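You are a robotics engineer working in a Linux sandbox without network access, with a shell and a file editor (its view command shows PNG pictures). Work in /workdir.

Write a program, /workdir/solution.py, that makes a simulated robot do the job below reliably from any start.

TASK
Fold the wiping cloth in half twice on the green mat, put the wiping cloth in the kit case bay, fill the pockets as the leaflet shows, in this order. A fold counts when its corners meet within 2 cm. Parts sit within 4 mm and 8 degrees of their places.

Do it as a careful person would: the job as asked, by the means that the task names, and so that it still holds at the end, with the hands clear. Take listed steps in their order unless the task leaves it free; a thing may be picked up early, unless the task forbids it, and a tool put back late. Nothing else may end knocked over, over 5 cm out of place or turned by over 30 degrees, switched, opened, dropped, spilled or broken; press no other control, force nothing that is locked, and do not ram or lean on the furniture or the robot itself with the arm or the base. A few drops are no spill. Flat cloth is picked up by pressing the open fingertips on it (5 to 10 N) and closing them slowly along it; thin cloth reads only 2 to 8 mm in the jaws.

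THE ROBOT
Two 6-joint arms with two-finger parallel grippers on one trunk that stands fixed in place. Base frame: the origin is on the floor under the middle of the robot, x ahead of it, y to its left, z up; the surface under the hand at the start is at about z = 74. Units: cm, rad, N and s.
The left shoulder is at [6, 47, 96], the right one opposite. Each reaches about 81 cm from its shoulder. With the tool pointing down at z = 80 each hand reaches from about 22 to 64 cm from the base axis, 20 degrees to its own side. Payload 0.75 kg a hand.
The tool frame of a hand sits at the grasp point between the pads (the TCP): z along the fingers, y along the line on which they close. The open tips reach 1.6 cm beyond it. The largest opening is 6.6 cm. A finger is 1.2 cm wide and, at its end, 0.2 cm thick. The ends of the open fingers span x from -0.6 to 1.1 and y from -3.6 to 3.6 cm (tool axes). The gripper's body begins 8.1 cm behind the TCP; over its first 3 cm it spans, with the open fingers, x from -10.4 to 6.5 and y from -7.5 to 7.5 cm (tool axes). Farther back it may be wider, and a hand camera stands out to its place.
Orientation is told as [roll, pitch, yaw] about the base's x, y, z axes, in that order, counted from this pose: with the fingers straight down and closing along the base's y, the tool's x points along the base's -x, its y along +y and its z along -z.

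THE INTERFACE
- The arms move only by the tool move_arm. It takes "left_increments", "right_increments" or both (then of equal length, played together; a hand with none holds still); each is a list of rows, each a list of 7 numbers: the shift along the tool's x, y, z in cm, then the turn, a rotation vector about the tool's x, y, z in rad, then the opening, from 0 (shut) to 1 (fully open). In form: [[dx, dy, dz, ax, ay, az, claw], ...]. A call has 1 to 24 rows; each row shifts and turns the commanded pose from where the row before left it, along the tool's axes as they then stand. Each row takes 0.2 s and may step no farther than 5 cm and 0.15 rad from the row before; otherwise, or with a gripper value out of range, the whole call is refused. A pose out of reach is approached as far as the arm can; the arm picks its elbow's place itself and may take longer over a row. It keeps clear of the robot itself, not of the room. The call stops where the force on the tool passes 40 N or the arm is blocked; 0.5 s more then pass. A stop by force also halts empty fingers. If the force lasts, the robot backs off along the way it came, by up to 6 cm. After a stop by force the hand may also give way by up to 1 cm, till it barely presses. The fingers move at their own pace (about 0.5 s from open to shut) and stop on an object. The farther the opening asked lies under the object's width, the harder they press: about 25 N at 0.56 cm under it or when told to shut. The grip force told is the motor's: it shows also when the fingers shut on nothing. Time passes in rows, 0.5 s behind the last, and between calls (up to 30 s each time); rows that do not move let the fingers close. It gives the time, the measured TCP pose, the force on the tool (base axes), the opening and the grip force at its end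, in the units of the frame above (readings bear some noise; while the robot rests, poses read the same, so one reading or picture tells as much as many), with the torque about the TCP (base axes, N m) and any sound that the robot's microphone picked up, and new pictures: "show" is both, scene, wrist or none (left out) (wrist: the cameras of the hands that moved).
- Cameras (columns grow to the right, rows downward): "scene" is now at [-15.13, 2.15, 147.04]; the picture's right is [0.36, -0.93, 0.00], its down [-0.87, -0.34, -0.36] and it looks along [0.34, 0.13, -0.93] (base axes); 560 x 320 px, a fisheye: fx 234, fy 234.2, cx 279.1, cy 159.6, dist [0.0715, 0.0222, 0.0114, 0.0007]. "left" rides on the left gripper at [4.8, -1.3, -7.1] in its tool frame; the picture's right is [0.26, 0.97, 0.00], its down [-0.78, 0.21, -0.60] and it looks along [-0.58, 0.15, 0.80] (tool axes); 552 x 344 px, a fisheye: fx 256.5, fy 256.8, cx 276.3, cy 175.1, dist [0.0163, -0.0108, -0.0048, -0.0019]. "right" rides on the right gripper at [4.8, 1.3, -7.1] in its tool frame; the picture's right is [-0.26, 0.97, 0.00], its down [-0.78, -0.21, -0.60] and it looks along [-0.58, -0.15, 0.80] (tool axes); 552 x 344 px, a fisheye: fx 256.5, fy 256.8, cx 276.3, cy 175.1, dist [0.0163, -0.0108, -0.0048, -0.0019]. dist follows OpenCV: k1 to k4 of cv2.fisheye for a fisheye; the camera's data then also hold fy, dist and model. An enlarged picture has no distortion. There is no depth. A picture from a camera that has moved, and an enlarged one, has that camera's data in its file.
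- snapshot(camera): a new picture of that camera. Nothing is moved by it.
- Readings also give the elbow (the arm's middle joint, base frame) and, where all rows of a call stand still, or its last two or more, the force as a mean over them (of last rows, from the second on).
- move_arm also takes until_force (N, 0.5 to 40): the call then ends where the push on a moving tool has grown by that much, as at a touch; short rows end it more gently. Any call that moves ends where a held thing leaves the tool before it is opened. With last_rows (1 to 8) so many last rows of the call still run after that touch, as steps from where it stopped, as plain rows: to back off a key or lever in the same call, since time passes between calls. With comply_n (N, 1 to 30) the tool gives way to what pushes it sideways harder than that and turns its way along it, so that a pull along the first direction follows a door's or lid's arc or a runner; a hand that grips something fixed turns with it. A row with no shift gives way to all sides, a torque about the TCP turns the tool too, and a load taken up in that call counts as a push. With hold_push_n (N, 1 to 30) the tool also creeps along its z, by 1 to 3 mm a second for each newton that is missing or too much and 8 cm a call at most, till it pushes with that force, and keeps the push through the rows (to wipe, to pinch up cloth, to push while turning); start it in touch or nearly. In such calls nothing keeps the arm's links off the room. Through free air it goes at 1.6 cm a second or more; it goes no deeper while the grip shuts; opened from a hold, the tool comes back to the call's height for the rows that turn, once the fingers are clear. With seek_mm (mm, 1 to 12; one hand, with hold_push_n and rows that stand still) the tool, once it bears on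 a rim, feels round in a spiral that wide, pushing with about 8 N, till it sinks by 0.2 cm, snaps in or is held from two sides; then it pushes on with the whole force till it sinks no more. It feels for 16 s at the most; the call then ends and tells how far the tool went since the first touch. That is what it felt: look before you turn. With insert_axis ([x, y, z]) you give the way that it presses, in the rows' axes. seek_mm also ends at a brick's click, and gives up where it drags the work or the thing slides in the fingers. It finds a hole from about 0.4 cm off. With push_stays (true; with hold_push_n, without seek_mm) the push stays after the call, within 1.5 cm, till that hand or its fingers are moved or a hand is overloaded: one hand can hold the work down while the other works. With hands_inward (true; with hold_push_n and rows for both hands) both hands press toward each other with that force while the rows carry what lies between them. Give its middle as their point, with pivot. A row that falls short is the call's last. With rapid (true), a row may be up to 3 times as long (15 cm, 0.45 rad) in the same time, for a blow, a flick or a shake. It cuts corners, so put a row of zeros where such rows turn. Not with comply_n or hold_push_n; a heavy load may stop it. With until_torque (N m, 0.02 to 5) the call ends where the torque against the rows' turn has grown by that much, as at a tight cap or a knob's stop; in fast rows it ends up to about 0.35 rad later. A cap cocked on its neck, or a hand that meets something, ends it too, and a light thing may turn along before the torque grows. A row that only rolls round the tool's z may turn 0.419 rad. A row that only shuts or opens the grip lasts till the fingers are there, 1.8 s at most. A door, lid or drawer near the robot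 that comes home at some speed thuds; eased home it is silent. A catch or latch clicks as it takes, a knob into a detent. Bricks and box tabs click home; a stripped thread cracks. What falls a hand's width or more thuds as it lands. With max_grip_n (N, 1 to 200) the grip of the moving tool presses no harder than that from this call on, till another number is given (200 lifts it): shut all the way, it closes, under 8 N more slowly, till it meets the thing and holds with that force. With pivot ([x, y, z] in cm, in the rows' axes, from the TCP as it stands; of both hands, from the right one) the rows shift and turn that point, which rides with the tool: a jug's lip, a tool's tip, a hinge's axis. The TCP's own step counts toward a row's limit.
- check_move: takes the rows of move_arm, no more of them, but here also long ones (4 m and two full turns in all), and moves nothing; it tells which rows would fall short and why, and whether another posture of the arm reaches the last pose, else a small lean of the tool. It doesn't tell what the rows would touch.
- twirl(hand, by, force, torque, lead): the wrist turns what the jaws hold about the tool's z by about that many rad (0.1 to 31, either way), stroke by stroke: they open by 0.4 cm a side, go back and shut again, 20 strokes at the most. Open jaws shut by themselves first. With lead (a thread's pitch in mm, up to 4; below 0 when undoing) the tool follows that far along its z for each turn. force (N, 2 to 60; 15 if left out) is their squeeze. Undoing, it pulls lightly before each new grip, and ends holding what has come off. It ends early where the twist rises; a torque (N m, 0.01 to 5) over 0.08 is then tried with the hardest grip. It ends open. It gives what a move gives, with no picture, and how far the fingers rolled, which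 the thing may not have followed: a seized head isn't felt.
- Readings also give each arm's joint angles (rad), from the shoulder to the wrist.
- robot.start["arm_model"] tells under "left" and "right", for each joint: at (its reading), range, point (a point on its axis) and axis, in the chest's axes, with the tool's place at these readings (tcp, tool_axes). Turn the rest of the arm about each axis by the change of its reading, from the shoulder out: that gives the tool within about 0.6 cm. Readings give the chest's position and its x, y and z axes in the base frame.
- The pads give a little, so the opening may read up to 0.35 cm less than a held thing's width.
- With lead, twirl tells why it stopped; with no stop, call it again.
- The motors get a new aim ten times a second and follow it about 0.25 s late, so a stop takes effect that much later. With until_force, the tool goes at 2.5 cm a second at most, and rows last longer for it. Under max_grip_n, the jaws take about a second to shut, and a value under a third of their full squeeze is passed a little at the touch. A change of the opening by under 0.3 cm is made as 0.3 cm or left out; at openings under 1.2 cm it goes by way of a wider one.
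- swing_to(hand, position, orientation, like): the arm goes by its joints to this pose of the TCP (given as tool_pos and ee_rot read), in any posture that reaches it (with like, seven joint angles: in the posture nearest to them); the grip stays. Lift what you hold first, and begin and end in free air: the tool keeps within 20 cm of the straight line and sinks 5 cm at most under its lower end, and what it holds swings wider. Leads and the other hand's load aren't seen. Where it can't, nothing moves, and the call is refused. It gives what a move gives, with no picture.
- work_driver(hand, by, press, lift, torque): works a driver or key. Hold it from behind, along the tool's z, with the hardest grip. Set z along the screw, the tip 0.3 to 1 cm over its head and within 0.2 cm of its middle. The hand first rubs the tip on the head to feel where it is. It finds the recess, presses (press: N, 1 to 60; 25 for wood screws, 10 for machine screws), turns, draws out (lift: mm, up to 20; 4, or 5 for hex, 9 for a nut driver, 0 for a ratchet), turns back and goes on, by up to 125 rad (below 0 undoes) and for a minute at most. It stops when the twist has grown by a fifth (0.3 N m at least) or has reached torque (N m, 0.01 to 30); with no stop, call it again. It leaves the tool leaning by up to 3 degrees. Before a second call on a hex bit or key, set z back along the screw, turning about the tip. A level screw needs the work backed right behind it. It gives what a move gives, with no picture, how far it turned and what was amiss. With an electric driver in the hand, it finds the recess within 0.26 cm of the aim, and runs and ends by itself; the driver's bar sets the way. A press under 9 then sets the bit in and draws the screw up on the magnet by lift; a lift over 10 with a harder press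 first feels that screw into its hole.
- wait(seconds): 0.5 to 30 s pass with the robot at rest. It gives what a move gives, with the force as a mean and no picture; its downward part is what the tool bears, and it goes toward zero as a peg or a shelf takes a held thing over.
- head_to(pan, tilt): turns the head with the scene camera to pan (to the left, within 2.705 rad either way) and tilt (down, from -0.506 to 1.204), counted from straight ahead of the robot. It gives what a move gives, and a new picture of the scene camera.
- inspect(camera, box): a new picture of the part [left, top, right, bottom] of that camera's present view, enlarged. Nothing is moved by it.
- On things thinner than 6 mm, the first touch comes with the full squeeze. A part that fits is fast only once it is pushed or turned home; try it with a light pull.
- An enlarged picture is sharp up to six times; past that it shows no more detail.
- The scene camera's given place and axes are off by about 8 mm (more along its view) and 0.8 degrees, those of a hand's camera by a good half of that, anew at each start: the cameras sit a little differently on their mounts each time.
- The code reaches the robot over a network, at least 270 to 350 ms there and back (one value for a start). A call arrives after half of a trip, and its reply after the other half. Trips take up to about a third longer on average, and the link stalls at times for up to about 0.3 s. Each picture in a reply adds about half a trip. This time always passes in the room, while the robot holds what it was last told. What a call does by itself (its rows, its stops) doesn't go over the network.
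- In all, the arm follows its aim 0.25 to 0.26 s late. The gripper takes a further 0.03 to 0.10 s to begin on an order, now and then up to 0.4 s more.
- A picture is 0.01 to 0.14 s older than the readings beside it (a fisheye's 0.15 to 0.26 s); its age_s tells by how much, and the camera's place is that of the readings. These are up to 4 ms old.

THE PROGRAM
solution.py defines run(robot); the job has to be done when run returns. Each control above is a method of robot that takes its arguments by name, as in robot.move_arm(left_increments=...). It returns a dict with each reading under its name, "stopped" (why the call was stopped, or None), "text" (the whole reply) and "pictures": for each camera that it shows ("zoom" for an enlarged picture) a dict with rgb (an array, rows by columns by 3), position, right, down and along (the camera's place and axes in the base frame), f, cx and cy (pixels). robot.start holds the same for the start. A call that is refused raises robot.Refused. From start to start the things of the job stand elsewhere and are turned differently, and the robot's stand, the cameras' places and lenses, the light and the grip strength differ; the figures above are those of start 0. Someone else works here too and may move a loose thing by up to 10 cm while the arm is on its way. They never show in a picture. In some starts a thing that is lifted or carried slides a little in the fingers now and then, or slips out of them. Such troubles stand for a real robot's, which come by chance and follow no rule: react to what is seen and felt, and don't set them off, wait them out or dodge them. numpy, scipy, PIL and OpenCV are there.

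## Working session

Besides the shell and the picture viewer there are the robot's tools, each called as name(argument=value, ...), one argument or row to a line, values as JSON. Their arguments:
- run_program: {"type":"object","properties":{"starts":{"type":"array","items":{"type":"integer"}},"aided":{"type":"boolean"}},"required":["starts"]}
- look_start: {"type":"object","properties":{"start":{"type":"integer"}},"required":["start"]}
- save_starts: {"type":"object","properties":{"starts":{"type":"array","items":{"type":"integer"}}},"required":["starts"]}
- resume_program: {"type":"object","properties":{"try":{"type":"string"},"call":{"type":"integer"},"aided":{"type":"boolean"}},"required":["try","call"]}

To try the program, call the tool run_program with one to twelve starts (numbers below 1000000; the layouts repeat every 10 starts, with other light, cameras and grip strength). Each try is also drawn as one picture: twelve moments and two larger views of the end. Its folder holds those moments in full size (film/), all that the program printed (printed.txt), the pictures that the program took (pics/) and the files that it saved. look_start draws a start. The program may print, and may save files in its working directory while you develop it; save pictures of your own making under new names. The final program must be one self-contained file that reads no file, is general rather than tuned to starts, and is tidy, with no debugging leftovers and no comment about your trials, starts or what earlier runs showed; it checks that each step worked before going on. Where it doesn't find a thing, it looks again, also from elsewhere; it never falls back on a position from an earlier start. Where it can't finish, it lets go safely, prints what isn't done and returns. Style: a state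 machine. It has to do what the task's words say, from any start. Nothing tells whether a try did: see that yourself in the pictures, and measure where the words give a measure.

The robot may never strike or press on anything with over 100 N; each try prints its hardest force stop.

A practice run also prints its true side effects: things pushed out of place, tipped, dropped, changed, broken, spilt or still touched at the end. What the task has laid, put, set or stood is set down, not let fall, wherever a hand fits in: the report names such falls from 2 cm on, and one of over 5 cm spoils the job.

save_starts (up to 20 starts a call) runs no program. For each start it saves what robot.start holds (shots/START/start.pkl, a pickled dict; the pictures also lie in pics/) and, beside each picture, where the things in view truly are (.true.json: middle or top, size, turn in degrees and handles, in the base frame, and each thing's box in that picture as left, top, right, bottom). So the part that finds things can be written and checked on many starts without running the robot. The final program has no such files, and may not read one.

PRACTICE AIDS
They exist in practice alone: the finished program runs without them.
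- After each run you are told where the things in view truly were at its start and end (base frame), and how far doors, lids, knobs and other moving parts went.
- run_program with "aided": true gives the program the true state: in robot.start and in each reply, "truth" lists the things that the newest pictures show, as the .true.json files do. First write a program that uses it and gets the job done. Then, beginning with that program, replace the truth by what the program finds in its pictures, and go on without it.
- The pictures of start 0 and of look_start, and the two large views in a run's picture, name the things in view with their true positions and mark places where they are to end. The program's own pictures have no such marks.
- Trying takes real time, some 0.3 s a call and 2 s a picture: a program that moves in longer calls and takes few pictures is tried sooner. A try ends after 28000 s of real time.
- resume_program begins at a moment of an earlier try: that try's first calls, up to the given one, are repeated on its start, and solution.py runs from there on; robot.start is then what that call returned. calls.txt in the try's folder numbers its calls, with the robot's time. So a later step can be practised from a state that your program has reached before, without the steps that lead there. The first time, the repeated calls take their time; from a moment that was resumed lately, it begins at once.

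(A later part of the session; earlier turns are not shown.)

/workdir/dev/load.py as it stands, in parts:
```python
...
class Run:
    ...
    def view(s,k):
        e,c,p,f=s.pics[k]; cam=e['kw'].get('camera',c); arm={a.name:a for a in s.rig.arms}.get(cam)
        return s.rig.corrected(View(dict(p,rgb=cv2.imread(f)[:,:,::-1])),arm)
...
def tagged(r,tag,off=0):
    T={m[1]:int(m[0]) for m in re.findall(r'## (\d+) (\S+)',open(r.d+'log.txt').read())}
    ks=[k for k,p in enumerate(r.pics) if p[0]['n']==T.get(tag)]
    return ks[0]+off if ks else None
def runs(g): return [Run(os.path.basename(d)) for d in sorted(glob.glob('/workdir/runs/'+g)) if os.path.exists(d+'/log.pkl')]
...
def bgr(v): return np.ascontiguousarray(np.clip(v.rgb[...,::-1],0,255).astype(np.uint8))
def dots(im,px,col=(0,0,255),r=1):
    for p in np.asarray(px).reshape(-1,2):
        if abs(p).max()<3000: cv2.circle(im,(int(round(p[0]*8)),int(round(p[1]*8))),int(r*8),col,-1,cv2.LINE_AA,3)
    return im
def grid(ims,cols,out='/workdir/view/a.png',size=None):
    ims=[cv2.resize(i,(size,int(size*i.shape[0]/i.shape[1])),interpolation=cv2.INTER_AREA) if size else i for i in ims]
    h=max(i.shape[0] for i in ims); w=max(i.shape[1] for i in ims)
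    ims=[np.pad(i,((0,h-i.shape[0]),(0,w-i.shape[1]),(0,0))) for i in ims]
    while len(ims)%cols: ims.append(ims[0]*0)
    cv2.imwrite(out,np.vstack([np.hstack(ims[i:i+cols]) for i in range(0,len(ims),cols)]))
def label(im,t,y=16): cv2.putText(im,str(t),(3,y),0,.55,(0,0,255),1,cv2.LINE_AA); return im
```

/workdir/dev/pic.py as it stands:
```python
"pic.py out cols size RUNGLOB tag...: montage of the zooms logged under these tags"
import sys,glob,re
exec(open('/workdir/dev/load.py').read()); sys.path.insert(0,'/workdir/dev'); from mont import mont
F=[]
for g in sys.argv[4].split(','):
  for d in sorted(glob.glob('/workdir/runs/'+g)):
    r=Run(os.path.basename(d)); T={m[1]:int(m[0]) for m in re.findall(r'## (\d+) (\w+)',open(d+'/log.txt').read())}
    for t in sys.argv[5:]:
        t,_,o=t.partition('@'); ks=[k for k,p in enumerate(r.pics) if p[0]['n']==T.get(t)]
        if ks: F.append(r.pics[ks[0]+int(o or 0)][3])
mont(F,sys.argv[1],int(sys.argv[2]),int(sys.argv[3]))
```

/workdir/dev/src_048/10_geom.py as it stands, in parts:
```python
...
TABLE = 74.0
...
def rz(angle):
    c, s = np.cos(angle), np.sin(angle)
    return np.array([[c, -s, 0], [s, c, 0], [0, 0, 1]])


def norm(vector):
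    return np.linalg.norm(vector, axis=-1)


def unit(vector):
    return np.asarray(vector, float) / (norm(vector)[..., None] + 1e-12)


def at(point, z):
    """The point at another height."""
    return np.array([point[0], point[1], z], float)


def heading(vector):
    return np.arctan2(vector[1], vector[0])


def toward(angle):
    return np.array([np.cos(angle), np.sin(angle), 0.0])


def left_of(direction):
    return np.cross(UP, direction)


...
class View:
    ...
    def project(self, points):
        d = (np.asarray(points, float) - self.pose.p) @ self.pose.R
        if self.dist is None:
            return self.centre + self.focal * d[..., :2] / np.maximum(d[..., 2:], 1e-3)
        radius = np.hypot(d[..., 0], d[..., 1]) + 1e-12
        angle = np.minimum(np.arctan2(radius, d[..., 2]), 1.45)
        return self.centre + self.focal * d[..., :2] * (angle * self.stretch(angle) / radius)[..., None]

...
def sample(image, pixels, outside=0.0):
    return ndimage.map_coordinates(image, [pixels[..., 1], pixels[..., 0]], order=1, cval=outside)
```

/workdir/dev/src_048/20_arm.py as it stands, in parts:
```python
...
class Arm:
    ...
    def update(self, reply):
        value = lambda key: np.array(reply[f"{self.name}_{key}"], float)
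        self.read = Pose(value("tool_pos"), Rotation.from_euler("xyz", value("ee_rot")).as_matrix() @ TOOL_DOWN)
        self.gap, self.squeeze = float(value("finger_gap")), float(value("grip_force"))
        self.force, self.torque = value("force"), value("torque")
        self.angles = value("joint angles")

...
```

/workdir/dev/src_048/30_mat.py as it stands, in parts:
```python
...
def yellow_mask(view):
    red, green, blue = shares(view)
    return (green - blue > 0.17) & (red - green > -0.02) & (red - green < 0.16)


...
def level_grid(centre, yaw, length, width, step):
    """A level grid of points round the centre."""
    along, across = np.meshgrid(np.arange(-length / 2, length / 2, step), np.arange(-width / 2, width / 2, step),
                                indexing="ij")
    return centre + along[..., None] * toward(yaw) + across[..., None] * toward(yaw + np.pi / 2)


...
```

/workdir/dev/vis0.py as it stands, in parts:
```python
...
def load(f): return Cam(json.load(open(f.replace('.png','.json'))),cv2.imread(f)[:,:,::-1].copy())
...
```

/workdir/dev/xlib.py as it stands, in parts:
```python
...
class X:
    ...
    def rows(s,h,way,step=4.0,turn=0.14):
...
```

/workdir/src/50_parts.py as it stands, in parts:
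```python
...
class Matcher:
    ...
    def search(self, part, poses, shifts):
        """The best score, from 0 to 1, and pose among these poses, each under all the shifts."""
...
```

View /workdir/view/a.png

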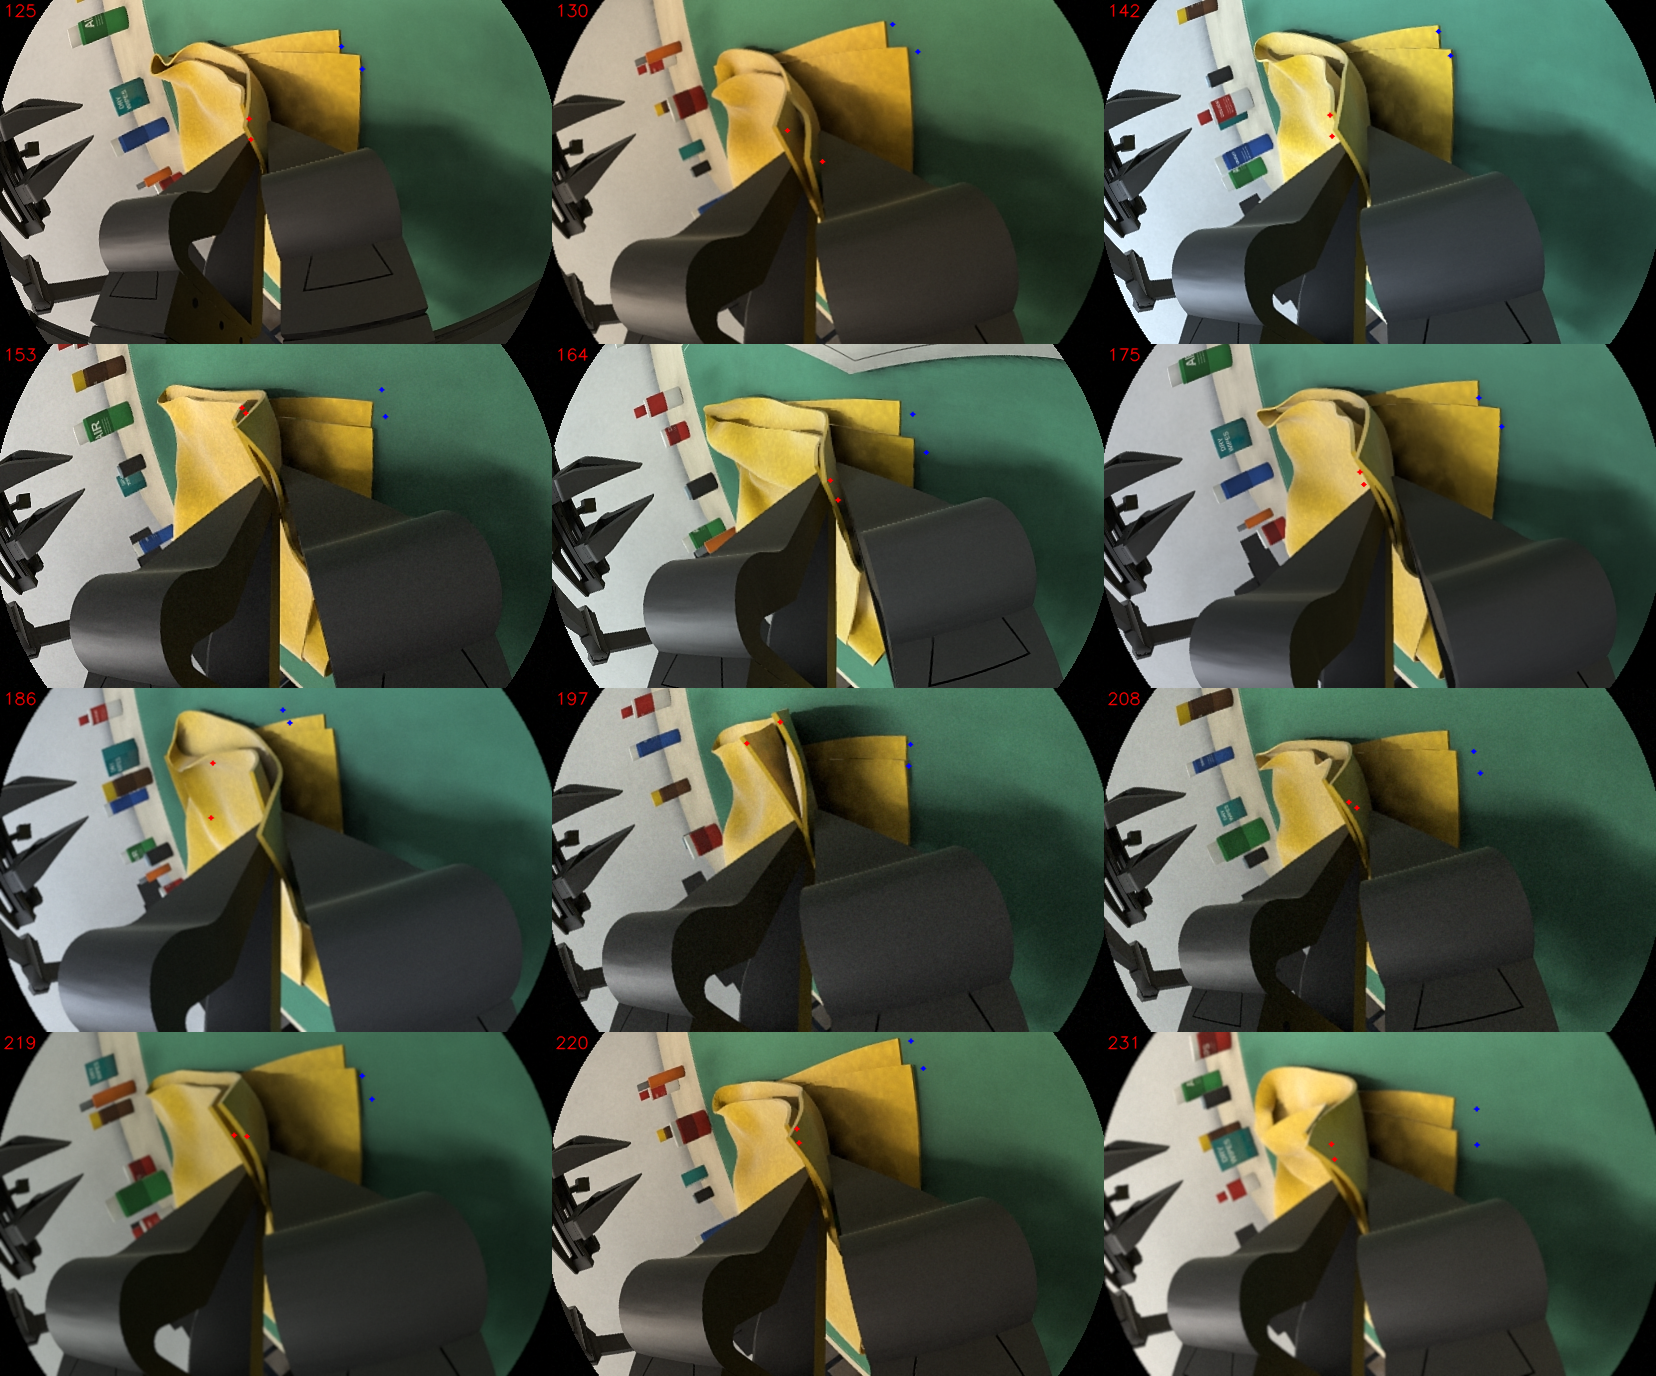

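```bash
cd /workdir; sed -n '/^def level_grid/,/^def /p;/^def yellow_mask/,/^def /p;/^def sample/,/^def /p;/^class View/,/^def /p' src/10_geom.py src/30_mat.py; cat > dev/t_flap.py <<'E'
exec(open('/workdir/dev/load.py').read())
import ast
def held_corner(view,arm,lift=-0.5):
    pose=arm.pose; xs,zs=np.meshgrid(np.arange(0.5,6,0.05),np.arange(-6,0.5,0.05))
    local=np.stack([xs,xs*0+lift,zs],-1); pts=arm.tip+local@pose.R.T
    mask=sample(yellow_mask(view).astype(np.float32),view.project(pts))>0.5
    mask=ndimage.binary_opening(mask,iterations=2)
    L=local[mask]; b=L[np.argmax(L[:,0]-L[:,2])]
    return b,arm.tip+pose.R@b
ims=[];rows=[]
for r in sorted(runs(sys.argv[1]),key=lambda r:r.d[-4:]):
    L=open(r.d+'log.txt').read().split('\n'); D={}
    for i,l in enumerate(L):
        m=re.match(r'## (\d+) (\S+) (\[\[.*?\]\]) (\S+) (\S+)',l)
        if m: D[m[2]]=(int(m[1]),np.array(ast.literal_eval(m[3])),L[i+1])
    if 'last' not in D or 'fold2' not in D: continue
    def upd(t):
        e=[e for e in r.log[:D[t][0]] if 'left_tool_pos' in e['r']][-1]
        for x in r.rig.arms: x.update(e['r'])
    R=r.rig.right; out=[]
    for t in ('shut','held'):
        k=tagged(r,t); v=r.view(k); upd(t); b,p=held_corner(v,R); out.append(b[[0,2]])
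        if t=='shut':
            im=bgr(v).copy(); dots(im,v.project(p),(0,0,255),3); dots(im,v.project(R.tip),(255,0,0),3)
            c=v.project(p).astype(int); im=np.pad(im,((200,200),(200,200),(0,0)))[c[1]+50:c[1]+290,c[0]+40:c[0]+320]; ims.append(label(np.ascontiguousarray(im),r.d[-4:-1]))
    upd('last'); a=unit(at(D['turned'][1][[0,3]].mean(0)-D['turned'][1][[1,2]].mean(0),0)); F=rz(heading(a))
    late=np.array([float(x) for x in re.search(r'\[(.*?)\]',D['last'][2])[1].split()]); target=D['last'][1][[0,3]].mean(0)+at(late,0)
    hand=((R.tip-target)@F)[:2]; aimed=float(D['last'][2].split()[-1])
    C=D['fold2'][1]; y=[l for l in L if l.startswith('MISS2')][-1]; yaw=float(y.split()[-1])
    off=((C[[1,2]].mean(0)-C[[0,3]].mean(0))@rz(yaw))[:2]
    pred=hand+[out[0][0],out[0][1]*0.9]; pred2=hand+[out[1][0],out[1][1]*0.9]
    print(r.d[-4:-1],'shut',out[0],'held',out[1],'assumed %.2f'%(aimed-hand[0]),'hand',hand,'off',off,'res',off-pred,off-pred2,'res_old %.2f'%(off[0]-aimed))
    rows.append([*(off-pred),*(off-pred2),off[0]-aimed,aimed,*off])
print(np.mean(rows,0),np.std(rows,0)); grid(ims,4)
E
python3 dev/t_flap.py '047*'
```

```text
class View:
    """A picture with its camera, fisheye or pinhole."""

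    def __init__(self, picture):
        self.rgb = np.asarray(picture["rgb"], np.float32)
        u, _, v = np.linalg.svd(np.array([picture["right"], picture["down"], picture["along"]], float).T)
        self.told = self.pose = Pose(np.array(picture["position"], float), u @ v)
        self.focal = np.array([picture["f"], picture.get("fy", picture["f"])], float)
        self.centre = np.array([picture["cx"], picture["cy"]], float)
        self.dist = picture.get("dist")

    def placed(self, pose):
        other = copy.copy(self)
        other.pose = pose
        return other

    def stretch(self, angle):
        square, k = angle * angle, self.dist
        return 1 + square * (k[0] + square * (k[1] + square * (k[2] + square * k[3])))

    def project(self, points):
        d = (np.asarray(points, float) - self.pose.p) @ self.pose.R
        if self.dist is None:
            return self.centre + self.focal * d[..., :2] / np.maximum(d[..., 2:], 1e-3)
        radius = np.hypot(d[..., 0], d[..., 1]) + 1e-12
        angle = np.minimum(np.arctan2(radius, d[..., 2]), 1.45)
        return self.centre + self.focal * d[..., :2] * (angle * self.stretch(angle) / radius)[..., None]

    def ray(self, pixels):
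        m = (np.asarray(pixels, float) - self.centre) / self.focal
        if self.dist is None:
            d = np.concatenate([m, np.ones_like(m[..., :1])], -1)
        else:
            angle = bent = norm(m) + 1e-12
            for _ in range(12):
                angle = bent / self.stretch(np.minimum(angle, 1.45))
            d = np.concatenate([m * (np.sin(angle) / bent)[..., None], np.cos(angle)[..., None]], -1)
        return unit(d) @ self.pose.R.T

    def hit(self, pixels, z):
        """Where the rays of these pixels meet the level z."""
        d = self.ray(pixels)
        return self.pose.p + d * (z - self.pose.p[2]) / np.minimum(d[..., 2:], -1e-3)


def sample(image, pixels, outside=0.0):
def sample(image, pixels, outside=0.0):
    return ndimage.map_coordinates(image, [pixels[..., 1], pixels[..., 0]], order=1, cval=outside)


# ---------------------------------------------------------------- colours and edges

def shares(view):
def yellow_mask(view):
    red, green, blue = shares(view)
    return (green - blue > 0.17) & (red - green > -0.02) & (red - green < 0.16)


def blue_mask(view):
def level_grid(centre, yaw, length, width, step):
    """A level grid of points round the centre."""
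    along, across = np.meshgrid(np.arange(-length / 2, length / 2, step), np.arange(-width / 2, width / 2, step),
                                indexing="ij")
    return centre + along[..., None] * toward(yaw) + across[..., None] * toward(yaw + np.pi / 2)


def trace_edges(view, image, hidden, points, tangents, reach, least):
125 shut [ 3.4  -3.45] held [ 3.4  -3.45] assumed 2.58 hand [-3.65  2.61] off [-1.12 -0.15] res [-0.87  0.34] [-0.87  0.34] res_old -0.05
130 shut [ 2.8 -3.9] held [ 2.6  -3.95] assumed 2.61 hand [-3.33  2.51] off [-1.3  -1.07] res [-0.77 -0.06] [-0.57 -0.02] res_old -0.58
142 shut [ 3.05 -3.25] held [ 3.05 -3.35] assumed 2.67 hand [-3.67  2.36] off [-1.04 -1.08] res [-0.43 -0.51] [-0.43 -0.42] res_old -0.04
153 shut [ 4.25 -2.6 ] held [ 4.25 -2.6 ] assumed 2.54 hand [-2.9   2.64] off [0.48 0.87] res [-0.87  0.57] [-0.87  0.57] res_old 0.83
164 shut [ 2.8 -3.6] held [ 2.6  -3.65] assumed 2.57 hand [-2.88  1.64] off [-0.64 -1.31] res [-0.56  0.29] [-0.36  0.33] res_old -0.33
175 shut [ 3.2 -2.6] held [ 3.4  -2.55] assumed 2.64 hand [-2.88  2.85] off [-0.37 -0.18] res [-0.69 -0.7 ] [-0.89 -0.74] res_old -0.14
186 shut [ 2.6  -3.25] held [ 2.5 -3.4] assumed 2.80 hand [-2.88  2.11] off [-1.04 -2.24] res [-0.76 -1.43] [-0.66 -1.29] res_old -0.96
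197 shut [ 4.9  -2.05] held [ 5.2 -2.5] assumed 2.76 hand [-3.06  2.65] off [1.25 0.65] res [-0.59 -0.15] [-0.89  0.25] res_old 1.55
208 shut [ 3.4  -2.95] held [ 3.6 -3.1] assumed 2.52 hand [-3.24  2.72] off [-0.05  0.19] res [-0.21  0.13] [-0.41  0.26] res_old 0.67
219 shut [ 3.85 -2.75] held [ 4.   -2.65] assumed 2.65 hand [-3.93  1.98] off [-0.26  0.31] res [-0.17  0.81] [-0.32  0.72] res_old 1.03
220 shut [ 3.3 -2.9] held [ 3.4  -2.85] assumed 2.56 hand [-4.22  1.85] off [-1.25 -0.35] res [-0.33  0.42] [-0.43  0.37] res_old 0.40
231 shut [ 3.85 -3.45] held [ 3.65 -3.65] assumed 2.79 hand [-2.82  2.73] off [ 0.74 -0.42] res [-0.29 -0.04] [-0.09  0.14] res_old 0.78
[-0.54 -0.03 -0.57  0.04  0.26 -0.65 -0.38 -0.4 ] [0.24 0.59 0.26 0.56 0.7  0.49 0.81 0.86]
```

View /workdir/view/a.png

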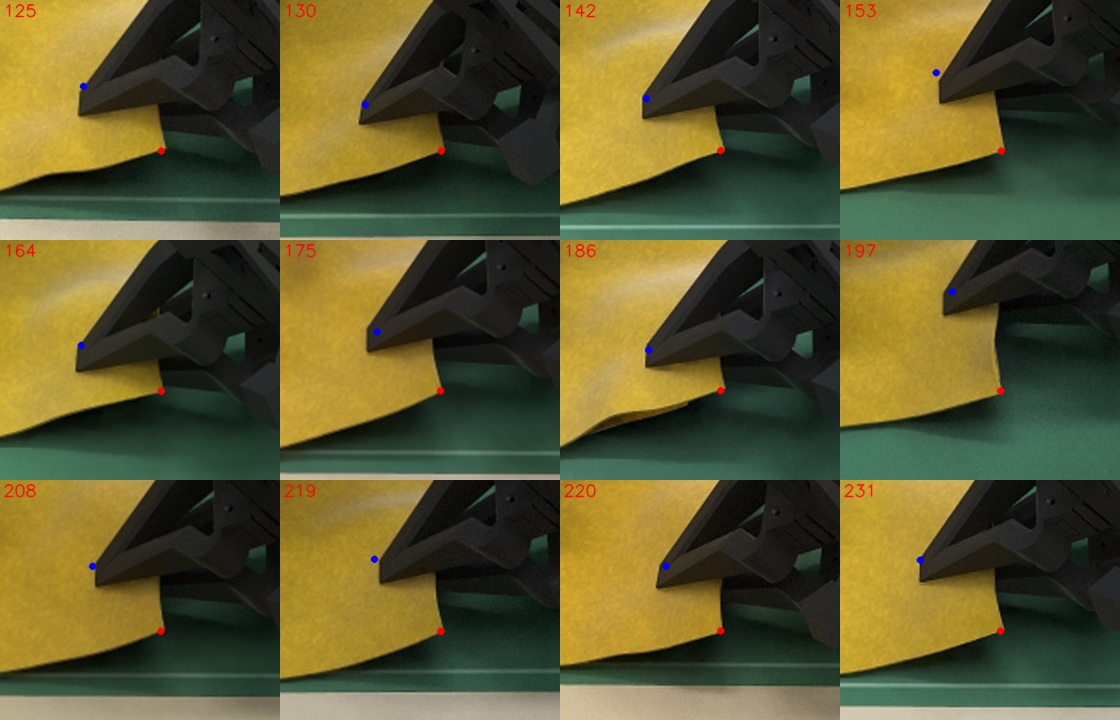

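```bash
cd /workdir; python3 dev/pic.py view/a.png 4 380 '047*' free2
```

```text
(no output)
```

View /workdir/view/a.png

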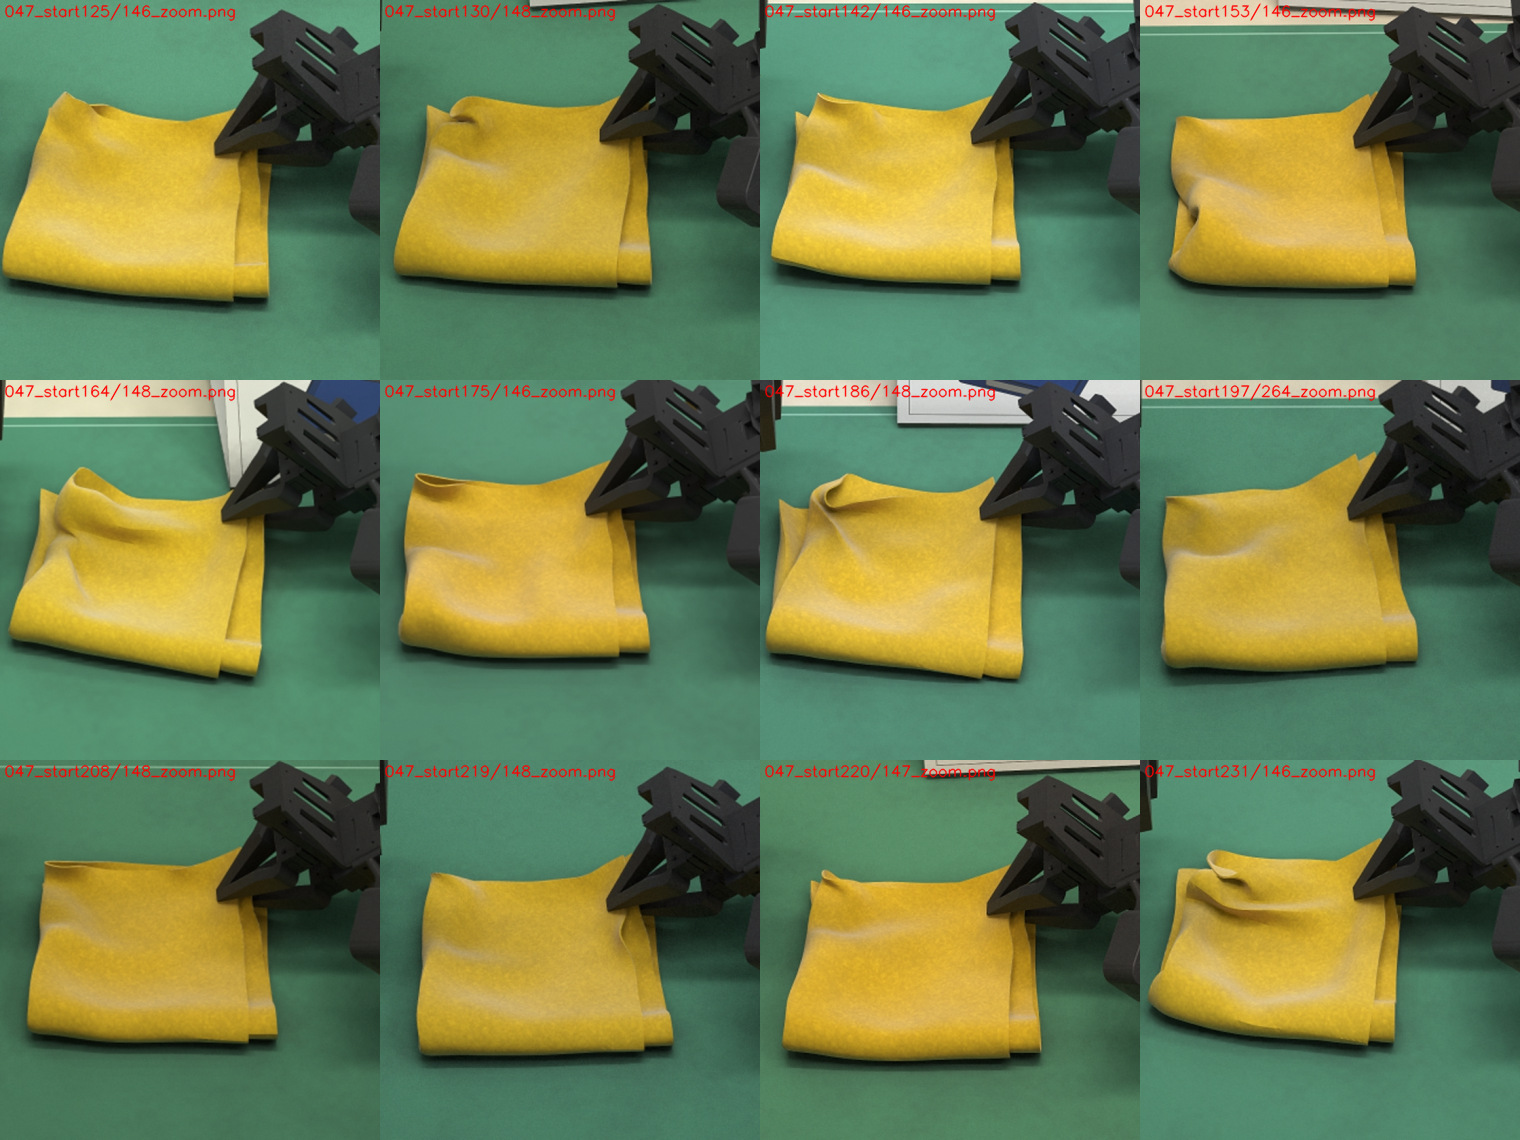

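```bash
cd /workdir; cat > dev/t_flap2.py <<'E'
src=open('/workdir/dev/t_flap.py').read()
src=src.replace("    pred=hand+","""    v=r.view(tagged(r,'free2')); aside=left_of(a); res=[]
    for back in (5,6.5,8):
        g=level_grid(at(target-a*back,TABLE+0.3),heading(a),1.5,8,0.08); m=sample(yellow_mask(v).astype(np.float32),v.project(g))>0.5
        m=ndimage.binary_opening(m,iterations=1); e=((g[m]-target)@aside).min(); res.append(off[1]-(hand[1]-e+out[0][1]*0.9))
    EX.append(res); print(np.round(res,2),end=' ')
    pred=hand+""").replace("ims=[];","EX=[];ims=[];")
exec(src); print(np.mean(EX,0),np.std(EX,0))
E
python3 dev/t_flap2.py '047*' | cut -c1-150
```

```text
[-0.7  -0.62 -0.54] 125 shut [ 3.4  -3.45] held [ 3.4  -3.45] assumed 2.58 hand [-3.65  2.61] off [-1.12 -0.15] res [-0.87  0.34] [-0.87  0.34] res_ol
[-0.86 -1.02 -1.1 ] 130 shut [ 2.8 -3.9] held [ 2.6  -3.95] assumed 2.61 hand [-3.33  2.51] off [-1.3  -1.07] res [-0.77 -0.06] [-0.57 -0.02] res_old 
[-0.91 -0.91 -0.91] 142 shut [ 3.05 -3.25] held [ 3.05 -3.35] assumed 2.67 hand [-3.67  2.36] off [-1.04 -1.08] res [-0.43 -0.51] [-0.43 -0.42] res_ol
[-0.23 -0.15 -0.07] 153 shut [ 4.25 -2.6 ] held [ 4.25 -2.6 ] assumed 2.54 hand [-2.9   2.64] off [0.48 0.87] res [-0.87  0.57] [-0.87  0.57] res_old 
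[-0.91 -0.83 -0.75] 164 shut [ 2.8 -3.6] held [ 2.6  -3.65] assumed 2.57 hand [-2.88  1.64] off [-0.64 -1.31] res [-0.56  0.29] [-0.36  0.33] res_old 
[-0.86 -0.86 -0.94] 175 shut [ 3.2 -2.6] held [ 3.4  -2.55] assumed 2.64 hand [-2.88  2.85] off [-0.37 -0.18] res [-0.69 -0.7 ] [-0.89 -0.74] res_old 
[-2.47 -2.39 -2.39] 186 shut [ 2.6  -3.25] held [ 2.5 -3.4] assumed 2.80 hand [-2.88  2.11] off [-1.04 -2.24] res [-0.76 -1.43] [-0.66 -1.29] res_old 
[-0.71 -0.79 -1.03] 197 shut [ 4.9  -2.05] held [ 5.2 -2.5] assumed 2.76 hand [-3.06  2.65] off [1.25 0.65] res [-0.59 -0.15] [-0.89  0.25] res_old 1.
[-0.91 -0.91 -0.99] 208 shut [ 3.4  -2.95] held [ 3.6 -3.1] assumed 2.52 hand [-3.24  2.72] off [-0.05  0.19] res [-0.21  0.13] [-0.41  0.26] res_old 
[-0.63 -0.71 -0.79] 219 shut [ 3.85 -2.75] held [ 4.   -2.65] assumed 2.65 hand [-3.93  1.98] off [-0.26  0.31] res [-0.17  0.81] [-0.32  0.72] res_ol
[-0.86 -1.02 -1.1 ] 220 shut [ 3.3 -2.9] held [ 3.4  -2.85] assumed 2.56 hand [-4.22  1.85] off [-1.25 -0.35] res [-0.33  0.42] [-0.43  0.37] res_old 
[-0.44 -0.28 -0.2 ] 231 shut [ 3.85 -3.45] held [ 3.65 -3.65] assumed 2.79 hand [-2.82  2.73] off [ 0.74 -0.42] res [-0.29 -0.04] [-0.09  0.14] res_ol
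[-0.54 -0.03 -0.57  0.04  0.26 -0.65 -0.38 -0.4 ] [0.24 0.59 0.26 0.56 0.7  0.49 0.81 0.86]
[-0.88 -0.88 -0.9 ] [0.52 0.53 0.55]
```

```bash
cd /workdir; cat > dev/pairs.py <<'E'
exec(open('/workdir/dev/load.py').read())
import ast
T={}
for d in sorted(glob.glob('/workdir/runs/'+sys.argv[1]),key=lambda d:int(d.split('start')[1])):
    L=open(d+'/log.txt').read().split('\n'); D={}; Y={}
    for i,l in enumerate(L):
        m=re.match(r'## (\d+) (\S+) (\[\[.*?\]\]) (\S+) (\S+)',l)
        if m: D[m[2]]=np.array(ast.literal_eval(m[3]))
        if m and m[2] in('fold2','twisted'): Y[m[2]]=float(re.search(r'yaw (\S+)',L[i+1])[1]) if 'yaw' in L[i+1] else 0
    if 'bay' not in D or 'rim3' not in D: continue
    s=d[-4:]
    for t in ('fold1','turned','fold2','twisted','bay'):
        if t not in D: continue
        C=D[t]
        if t in('fold1','turned'): a=unit(at(C[[0,3]].mean(0)-C[[1,2]].mean(0),0))
        elif t=='fold2': a=toward(Y[t])
        elif t=='twisted': a=toward(Y[t]+np.pi/2)
        else: a=-unit(at(D['in3'].mean(0)-D['rim3'].mean(0),0))
        f=lambda v:np.array([v@a,-v@left_of(a)])
        row=[*f(C[3]-C[0]),*f(C[2]-C[1])]+([*f(C[[1,2]].mean(0)-C[[0,3]].mean(0)),norm(C[:,None]-C[None]).max()] if t not in('fold1','turned') else [])
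        T.setdefault(t,[]).append(row)
        if t in('turned','fold2','bay'): s+=' |'+t+' '+' '.join('%4.1f'%v for v in row)
    print(s)
print('3-0 (ahead,out) 2-1 (ahead,out) off (ahead,out) max')
for t,v in T.items(): print('%-8s'%t,np.mean(v,0),np.std(v,0))
E
python3 dev/pairs.py '047*'
```

```text
t125 |turned -0.8  0.5 -0.5  0.6 |fold2 -0.6  0.9  0.7  0.9 -1.1  0.2  1.9 |bay -0.8  0.6  1.2  0.7 -1.2 -0.1  2.3
t130 |turned -0.8  0.3 -0.7  0.6 |fold2 -0.7  0.8  0.8  0.7 -1.3  1.1  2.4 |bay -0.8  0.3  1.5  0.6 -1.7  0.7  3.0
t142 |turned -0.8  0.2 -0.6  0.5 |fold2 -0.7  0.6  1.0  0.5 -1.0  1.1  2.3 |bay -0.8  0.3  1.6  0.2 -1.3  0.5  2.7
t153 |turned -0.8  0.2 -0.6  0.4 |fold2 -0.7  0.0  0.4  0.7  0.5 -0.9  1.5 |bay -0.2 -0.3  1.4  0.4 -0.2 -0.7  1.6
t164 |turned -1.1  0.1 -1.1  1.3 |fold2 -1.0  0.8  0.8  0.8 -0.6  1.3  2.3 |bay -1.1  0.3  1.6  0.5 -1.5  1.6  3.3
t175 |turned -0.8  0.4 -0.7  0.4 |fold2 -0.6  0.9  0.9  0.3 -0.4  0.2  1.4 |bay -0.8  0.5  1.5  0.2 -0.7  0.1  2.0
t186 |turned -0.5  0.4 -0.2  1.8 |fold2 -0.4  0.5  0.1  2.0 -1.0  2.2  3.7 |bay -0.2  0.1 -0.2  1.8 -1.1  2.0  3.3
t197 |turned -0.8  0.0 -0.6  0.4 |fold2 -0.7 -0.0  0.8  0.9  1.3 -0.7  2.1 |bay -0.4 -0.2  1.3  0.9  1.4 -1.3  2.4
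t208 |turned -0.8  0.1 -0.6  0.3 |fold2 -0.6  0.4  0.6  0.5 -0.0 -0.2  1.1 |bay  0.0  0.0  2.1 -0.3 -0.9  0.0  2.1
t219 |turned -0.7  0.2 -0.6  0.2 |fold2 -0.6  0.4  0.6  0.5 -0.3 -0.3  1.1 |bay -0.5  0.2  1.8  0.8 -1.0 -1.1  2.7
t220 |turned -0.8  0.2 -0.7  0.5 |fold2 -0.8  0.5  1.1  0.6 -1.3  0.3  2.3 |bay -0.9  0.3  1.6  0.4 -1.4 -0.1  2.7
t231 |turned -0.8  0.3 -0.8  0.2 |fold2 -1.0  0.3  1.4  0.5  0.7  0.4  2.0 |bay -0.9  0.1  1.6  0.2  0.9  0.7  2.3
3-0 (ahead,out) 2-1 (ahead,out) off (ahead,out) max
fold1    [-0.69  0.22 -0.54  0.68] [0.13 0.13 0.12 0.51]
turned   [-0.79  0.25 -0.63  0.61] [0.13 0.14 0.18 0.46]
fold2    [-0.71  0.5   0.76  0.74 -0.38  0.4   2.  ] [0.15 0.3  0.31 0.42 0.81 0.86 0.67]
twisted  [-0.67  0.43  0.79  0.83 -0.45  0.31  1.99] [0.15 0.24 0.32 0.4  0.81 0.82 0.61]
bay      [-0.61  0.18  1.42  0.54 -0.72  0.2   2.53] [0.33 0.26 0.54 0.49 0.94 0.95 0.49]
```

```bash
cd /workdir; sed -n '/^def trace_edges/,$p' src/30_mat.py; grep -h '^mat' runs/047_*/log.txt | cut -c1-170; ls -d runs/047*
```

```text
def trace_edges(view, image, hidden, points, tangents, reach, least):
    """Looks across a model outline for the steepest inward rise of the image.

    Returns the edge pixels, their inward normals and which of them were found."""
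    pixels = view.project(points)
    normals = unit(view.project(points + 0.05 * tangents) - pixels)[:, ::-1] * [1, -1]
    inward = view.project(points + 0.05 * np.cross(UP, tangents)) - pixels
    normals *= np.sign((inward * normals).sum(1))[:, None]
    offsets = np.arange(-reach - 2, reach + 2.1, 0.5)
    grid = pixels[:, None] + normals[:, None] * offsets[None, :, None]
    slope = 2 * ndimage.gaussian_filter1d(sample(image, grid), 2, axis=1, order=1)
    slope[ndimage.maximum_filter1d(sample(hidden.astype(np.float32), grid, 1.0), 11, axis=1) > 0] = 0
    best = np.clip(slope.argmax(1), 1, len(offsets) - 2)
    before, peak, after = (slope[np.arange(len(points)), best + k] for k in (-1, 0, 1))
    ahead = unit(points - view.pose.p) @ view.pose.R[:, 2] > 0.3
    found = ahead & (peak > least) & (before > 0) & (after > 0) & (peak >= np.maximum(before, after))
    offset = offsets[best] + 0.25 * (before - after) / np.minimum(before - 2 * peak + after, -1e-9)
    return pixels + normals * offset[:, None], normals, found


# ---------------------------------------------------------------- the mat, and calibration on it

def mat_outline(mat):
    return polygon_edges(rectangle(at(mat, TABLE), mat[2], MAT_SIDE, MAT_SIDE), 50)


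def mat_layers(view):
    """The image in which the mat's edge rises, and the mask of what may cover that edge."""
    return greenness(view), (view.rgb.max(-1) < 55) | yellow_mask(view) | blue_mask(view)


def find_mat(view):
    """The mat's middle and turn, roughly, or None."""
    green = ((greenness(view) > 0.3) & ~blue_mask(view)).astype(np.float32)
    covered = np.maximum(green, yellow_mask(view))
    best, mat = 0.8, None
    for yaw in np.radians(np.arange(-44, 45, 2)):
        points = level_grid(np.array([46.0, 0.0, TABLE]), yaw, 90, 100, 0.5)
        score = cv2.blur(sample(covered, view.project(points)), (int(2 * MAT_SIDE),) * 2)
        if score.max() > best:
            best, mat = score.max(), np.r_[points.reshape(-1, 3)[score.argmax(), :2], yaw]
    return mat


def fit_to_mat(views, place, spread, reaches):
    """Fits unknowns so that the mat's outline falls on its edges in all the views.

    place(unknowns) gives the mat and the views' poses. Returns the unknowns and the share of edges that agree."""
    layers = [mat_layers(view) for view in views]
    unknowns = np.zeros(len(spread))
    for reach in reaches:
        mat, poses = place(unknowns)
        traces = [trace_edges(view.placed(pose), *layer, *mat_outline(mat), reach, 0.05)
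                  for view, pose, layer in zip(views, poses, layers)]

        def misses(scaled):
            mat, poses = place(scaled * spread)
            points = mat_outline(mat)[0]
            return np.concatenate([((view.placed(pose).project(points[found]) - edges[found]) * normals[found]).sum(1)
                                   for view, pose, (edges, normals, found) in zip(views, poses, traces)])

        scale = max(0.7, reach / 6)
        soften = lambda miss: np.sign(miss) * scale * np.sqrt(np.log1p((miss / scale) ** 2))
        unknowns = spread * least_squares(lambda scaled: np.r_[soften(misses(scaled)), 2 * scaled],
                                          unknowns / spread, max_nfev=12).x
    miss = misses(unknowns / spread)
    return unknowns, (abs(miss) < 1.5).sum() / (len(views) * len(mat_outline(mat)[0]))


def calibrate_arms(rig, mat, views):
    """Finds the arms' errors and the mat's true place from (arm, view) pairs of the mat."""
    def place(unknowns):
        for k, arm in enumerate(rig.arms):
            arm.error, arm.rise = unknowns[4 + 12 * k:16 + 12 * k], unknowns[3]
        return mat + unknowns[:3], [arm.camera_at(arm.tool_in(view)) for arm, view in views]

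    spread = np.r_[2.0, 2.0, 0.03, 0.25, Arm.SPREAD, Arm.SPREAD]
    unknowns, agreement = fit_to_mat([view for _, view in views], place, spread, (30, 16, 8, 4, 3))
    return place(unknowns)[0], agreement


def calibrate_scene(rig, mat, view):
    """Finds the scene camera's error from one view of the mat."""
    def place(unknowns):
        rig.scene_error = unknowns
        return mat, [rig.corrected(view).pose]

    unknowns, agreement = fit_to_mat([view], place, np.array([1.5] * 3 + [0.03] * 3), (24, 10, 4, 3))
    place(unknowns)
    return agreement


def calibrate(rig):
    """Finds the mat, and the errors of the arms and cameras from pictures of it. Returns the mat's middle."""
    rig.move({arm: [arm.upright([30, 45 * arm.side, 106], 0)] for arm in rig.arms})
    rig.aim_head(0)
    scene = rig.zoom(rectangle(np.array([46, 4, TABLE]), 0, 56, 62))
    mat = find_mat(scene)
    require(mat is not None, "the green mat is not in view")
    views = []
    for x, y, z, yaw, lean in ((-14, 16, 100, 0, 0), (-16, 16, 89, 0, 0), (-6, 16, 92, 0.7, 0.55),
                               (0, 17, 92, 2.6, 0), (0, 26, 97, 2.0, 0), (-14, 17, 89, 1.5, 0)):
        rig.move({arm: [arm.upright(at(mat, z) + [x, y * arm.side, 0], -yaw * arm.side, lean)] for arm in rig.arms},
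                 still=3)
        views += [(arm, rig.snapshot(arm)) for arm in rig.arms]
    mat, agreement = calibrate_arms(rig, mat, views)
    scene_agreement = calibrate_scene(rig, mat, scene)
    calibrated(rig, mat, agreement, scene_agreement)  # dev
    require(agreement > 0.25 and scene_agreement > 0.4, "the pictures of the mat do not agree")
    return at(mat, TABLE)
mat [48.9  -0.2  -0.42] 0.49 0.83 rise 0.03 dq [-0.78 -0.07  0.06  1.65 -2.24  1.93] [-0.87 -0.44 -0.13  1.61 -0.08 -1.57]
mat [48.54 10.14 -0.06] 0.46 0.8 rise 0.07 dq [-0.36 -0.37  0.58  1.43 -0.5  -0.99] [-0.51 -0.14 -0.18  1.48  0.66 -0.74]
mat [48.56  0.15  0.53] 0.46 0.78 rise 0.02 dq [ 0.88  0.07 -0.41 -1.29  2.23  2.84] [ 1.24 -0.09  0.48 -2.97 -1.72 -5.47]
mat [43.06  5.05 -0.73] 0.59 0.96 rise 0.11 dq [-1.28 -0.44  0.69  3.16  0.04 -0.84] [-2.87 -1.08  0.77  6.95  2.59  1.59]
mat [43.92  5.44 -0.29] 0.56 0.9 rise 0.09 dq [-1.34 -0.23  0.79  4.62 -2.72  1.78] [-1.04  0.16 -0.76  3.18  0.27 -3.66]
mat [49.02  0.21 -0.28] 0.49 0.83 rise 0.05 dq [-0.55 -0.34  0.47  1.63 -2.25  1.96] [-0.73  0.1  -0.47  1.69 -0.07 -1.49]
mat [43.35  4.29 -0.79] 0.5 0.87 rise -0.06 dq [-0.97  0.33 -0.84  0.63 -0.02  2.81] [-0.49 -0.1   0.81 -0.18  0.27  2.58]
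mat [43.64  5.21  0.38] 0.4 0.7 rise 0.1 dq [ 0.4  -0.19  0.43  0.21  0.15  0.88] [ 1.02  0.21 -0.35 -2.37 -0.46 -2.11]
mat [49.03  0.36  0.69] 0.46 0.84 rise -0.02 dq [ 1.07 -0.39 -0.15 -0.99  1.33 -3.3 ] [ 0.18 -0.1  -0.51  1.52 -1.64  0.41]
mat [49.17  0.07  0.42] 0.51 0.91 rise 0.02 dq [ 2.21 -1.02  1.1  -4.94 -1.53 -0.95] [-0.47 -0.15 -0.47  1.98 -1.28  1.38]
mat [48.54 10.27 -0.08] 0.44 0.8 rise 0.05 dq [-0.23 -0.4   0.58  1.33 -0.49 -0.73] [-0.59 -0.15 -0.2   1.56  0.7  -0.71]
mat [48.6   0.29  0.47] 0.59 0.92 rise 0.09 dq [ 0.29  0.03 -0.19  0.54  1.73  0.15] [-0.23 -0.77  0.85  1.37 -1.24 -0.53]
runs/047_start125
runs/047_start130
runs/047_start142
runs/047_start153
runs/047_start164
runs/047_start175
runs/047_start186
runs/047_start197
runs/047_start208
runs/047_start219
runs/047_start220
runs/047_start231
```

```bash
cd /workdir; for r in 043 044 045 046 047; do echo -n "$r: "; for d in runs/${r}_start*; do [ -f $d/log.txt ] && grep -m1 '^MISS1' $d/log.txt | sed 's/MISS1//; s/seen.*//; s/[][]/ /g' | awk -v n=${d##*start} '{printf "%s:%s/%s  ", n,$1,$3}'; done; echo; done
```

```text
043: 1:0.3/0.1  104:0.4/0.5  113:0.2/0.3  12:0./0.2  23:0.5/0.1  30:0.2/0.4  45:0.3/0.9  56:0.2/1.3  67:0.1/0.2  78:0.2/0.3  89:0.1/0.4  92:0.2/0.3  
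044: 
045: 
046: 101:0.1/0.4  110:0.1/0.3  15:0.4/0.4  23:0.3/0.3  36:0.3/0.8  4:0.4/1.8  47:0.2/0.2  58:0./0.4  69:0.1/0.4  70:0.1/0.4  81:0.4/0.4  92:0.3/0.1  
047: 125:0.4/0.7  130:0.2/0.7  142:0.2/0.6  153:0.2/0.4  164:0.3/1.3  175:0.3/0.4  186:0.3/2.1  197:-0.1/0.5  208:0.1/0.4  219:0.2/0.2  220:0.2/0.6  231:0.3/0.2  
```

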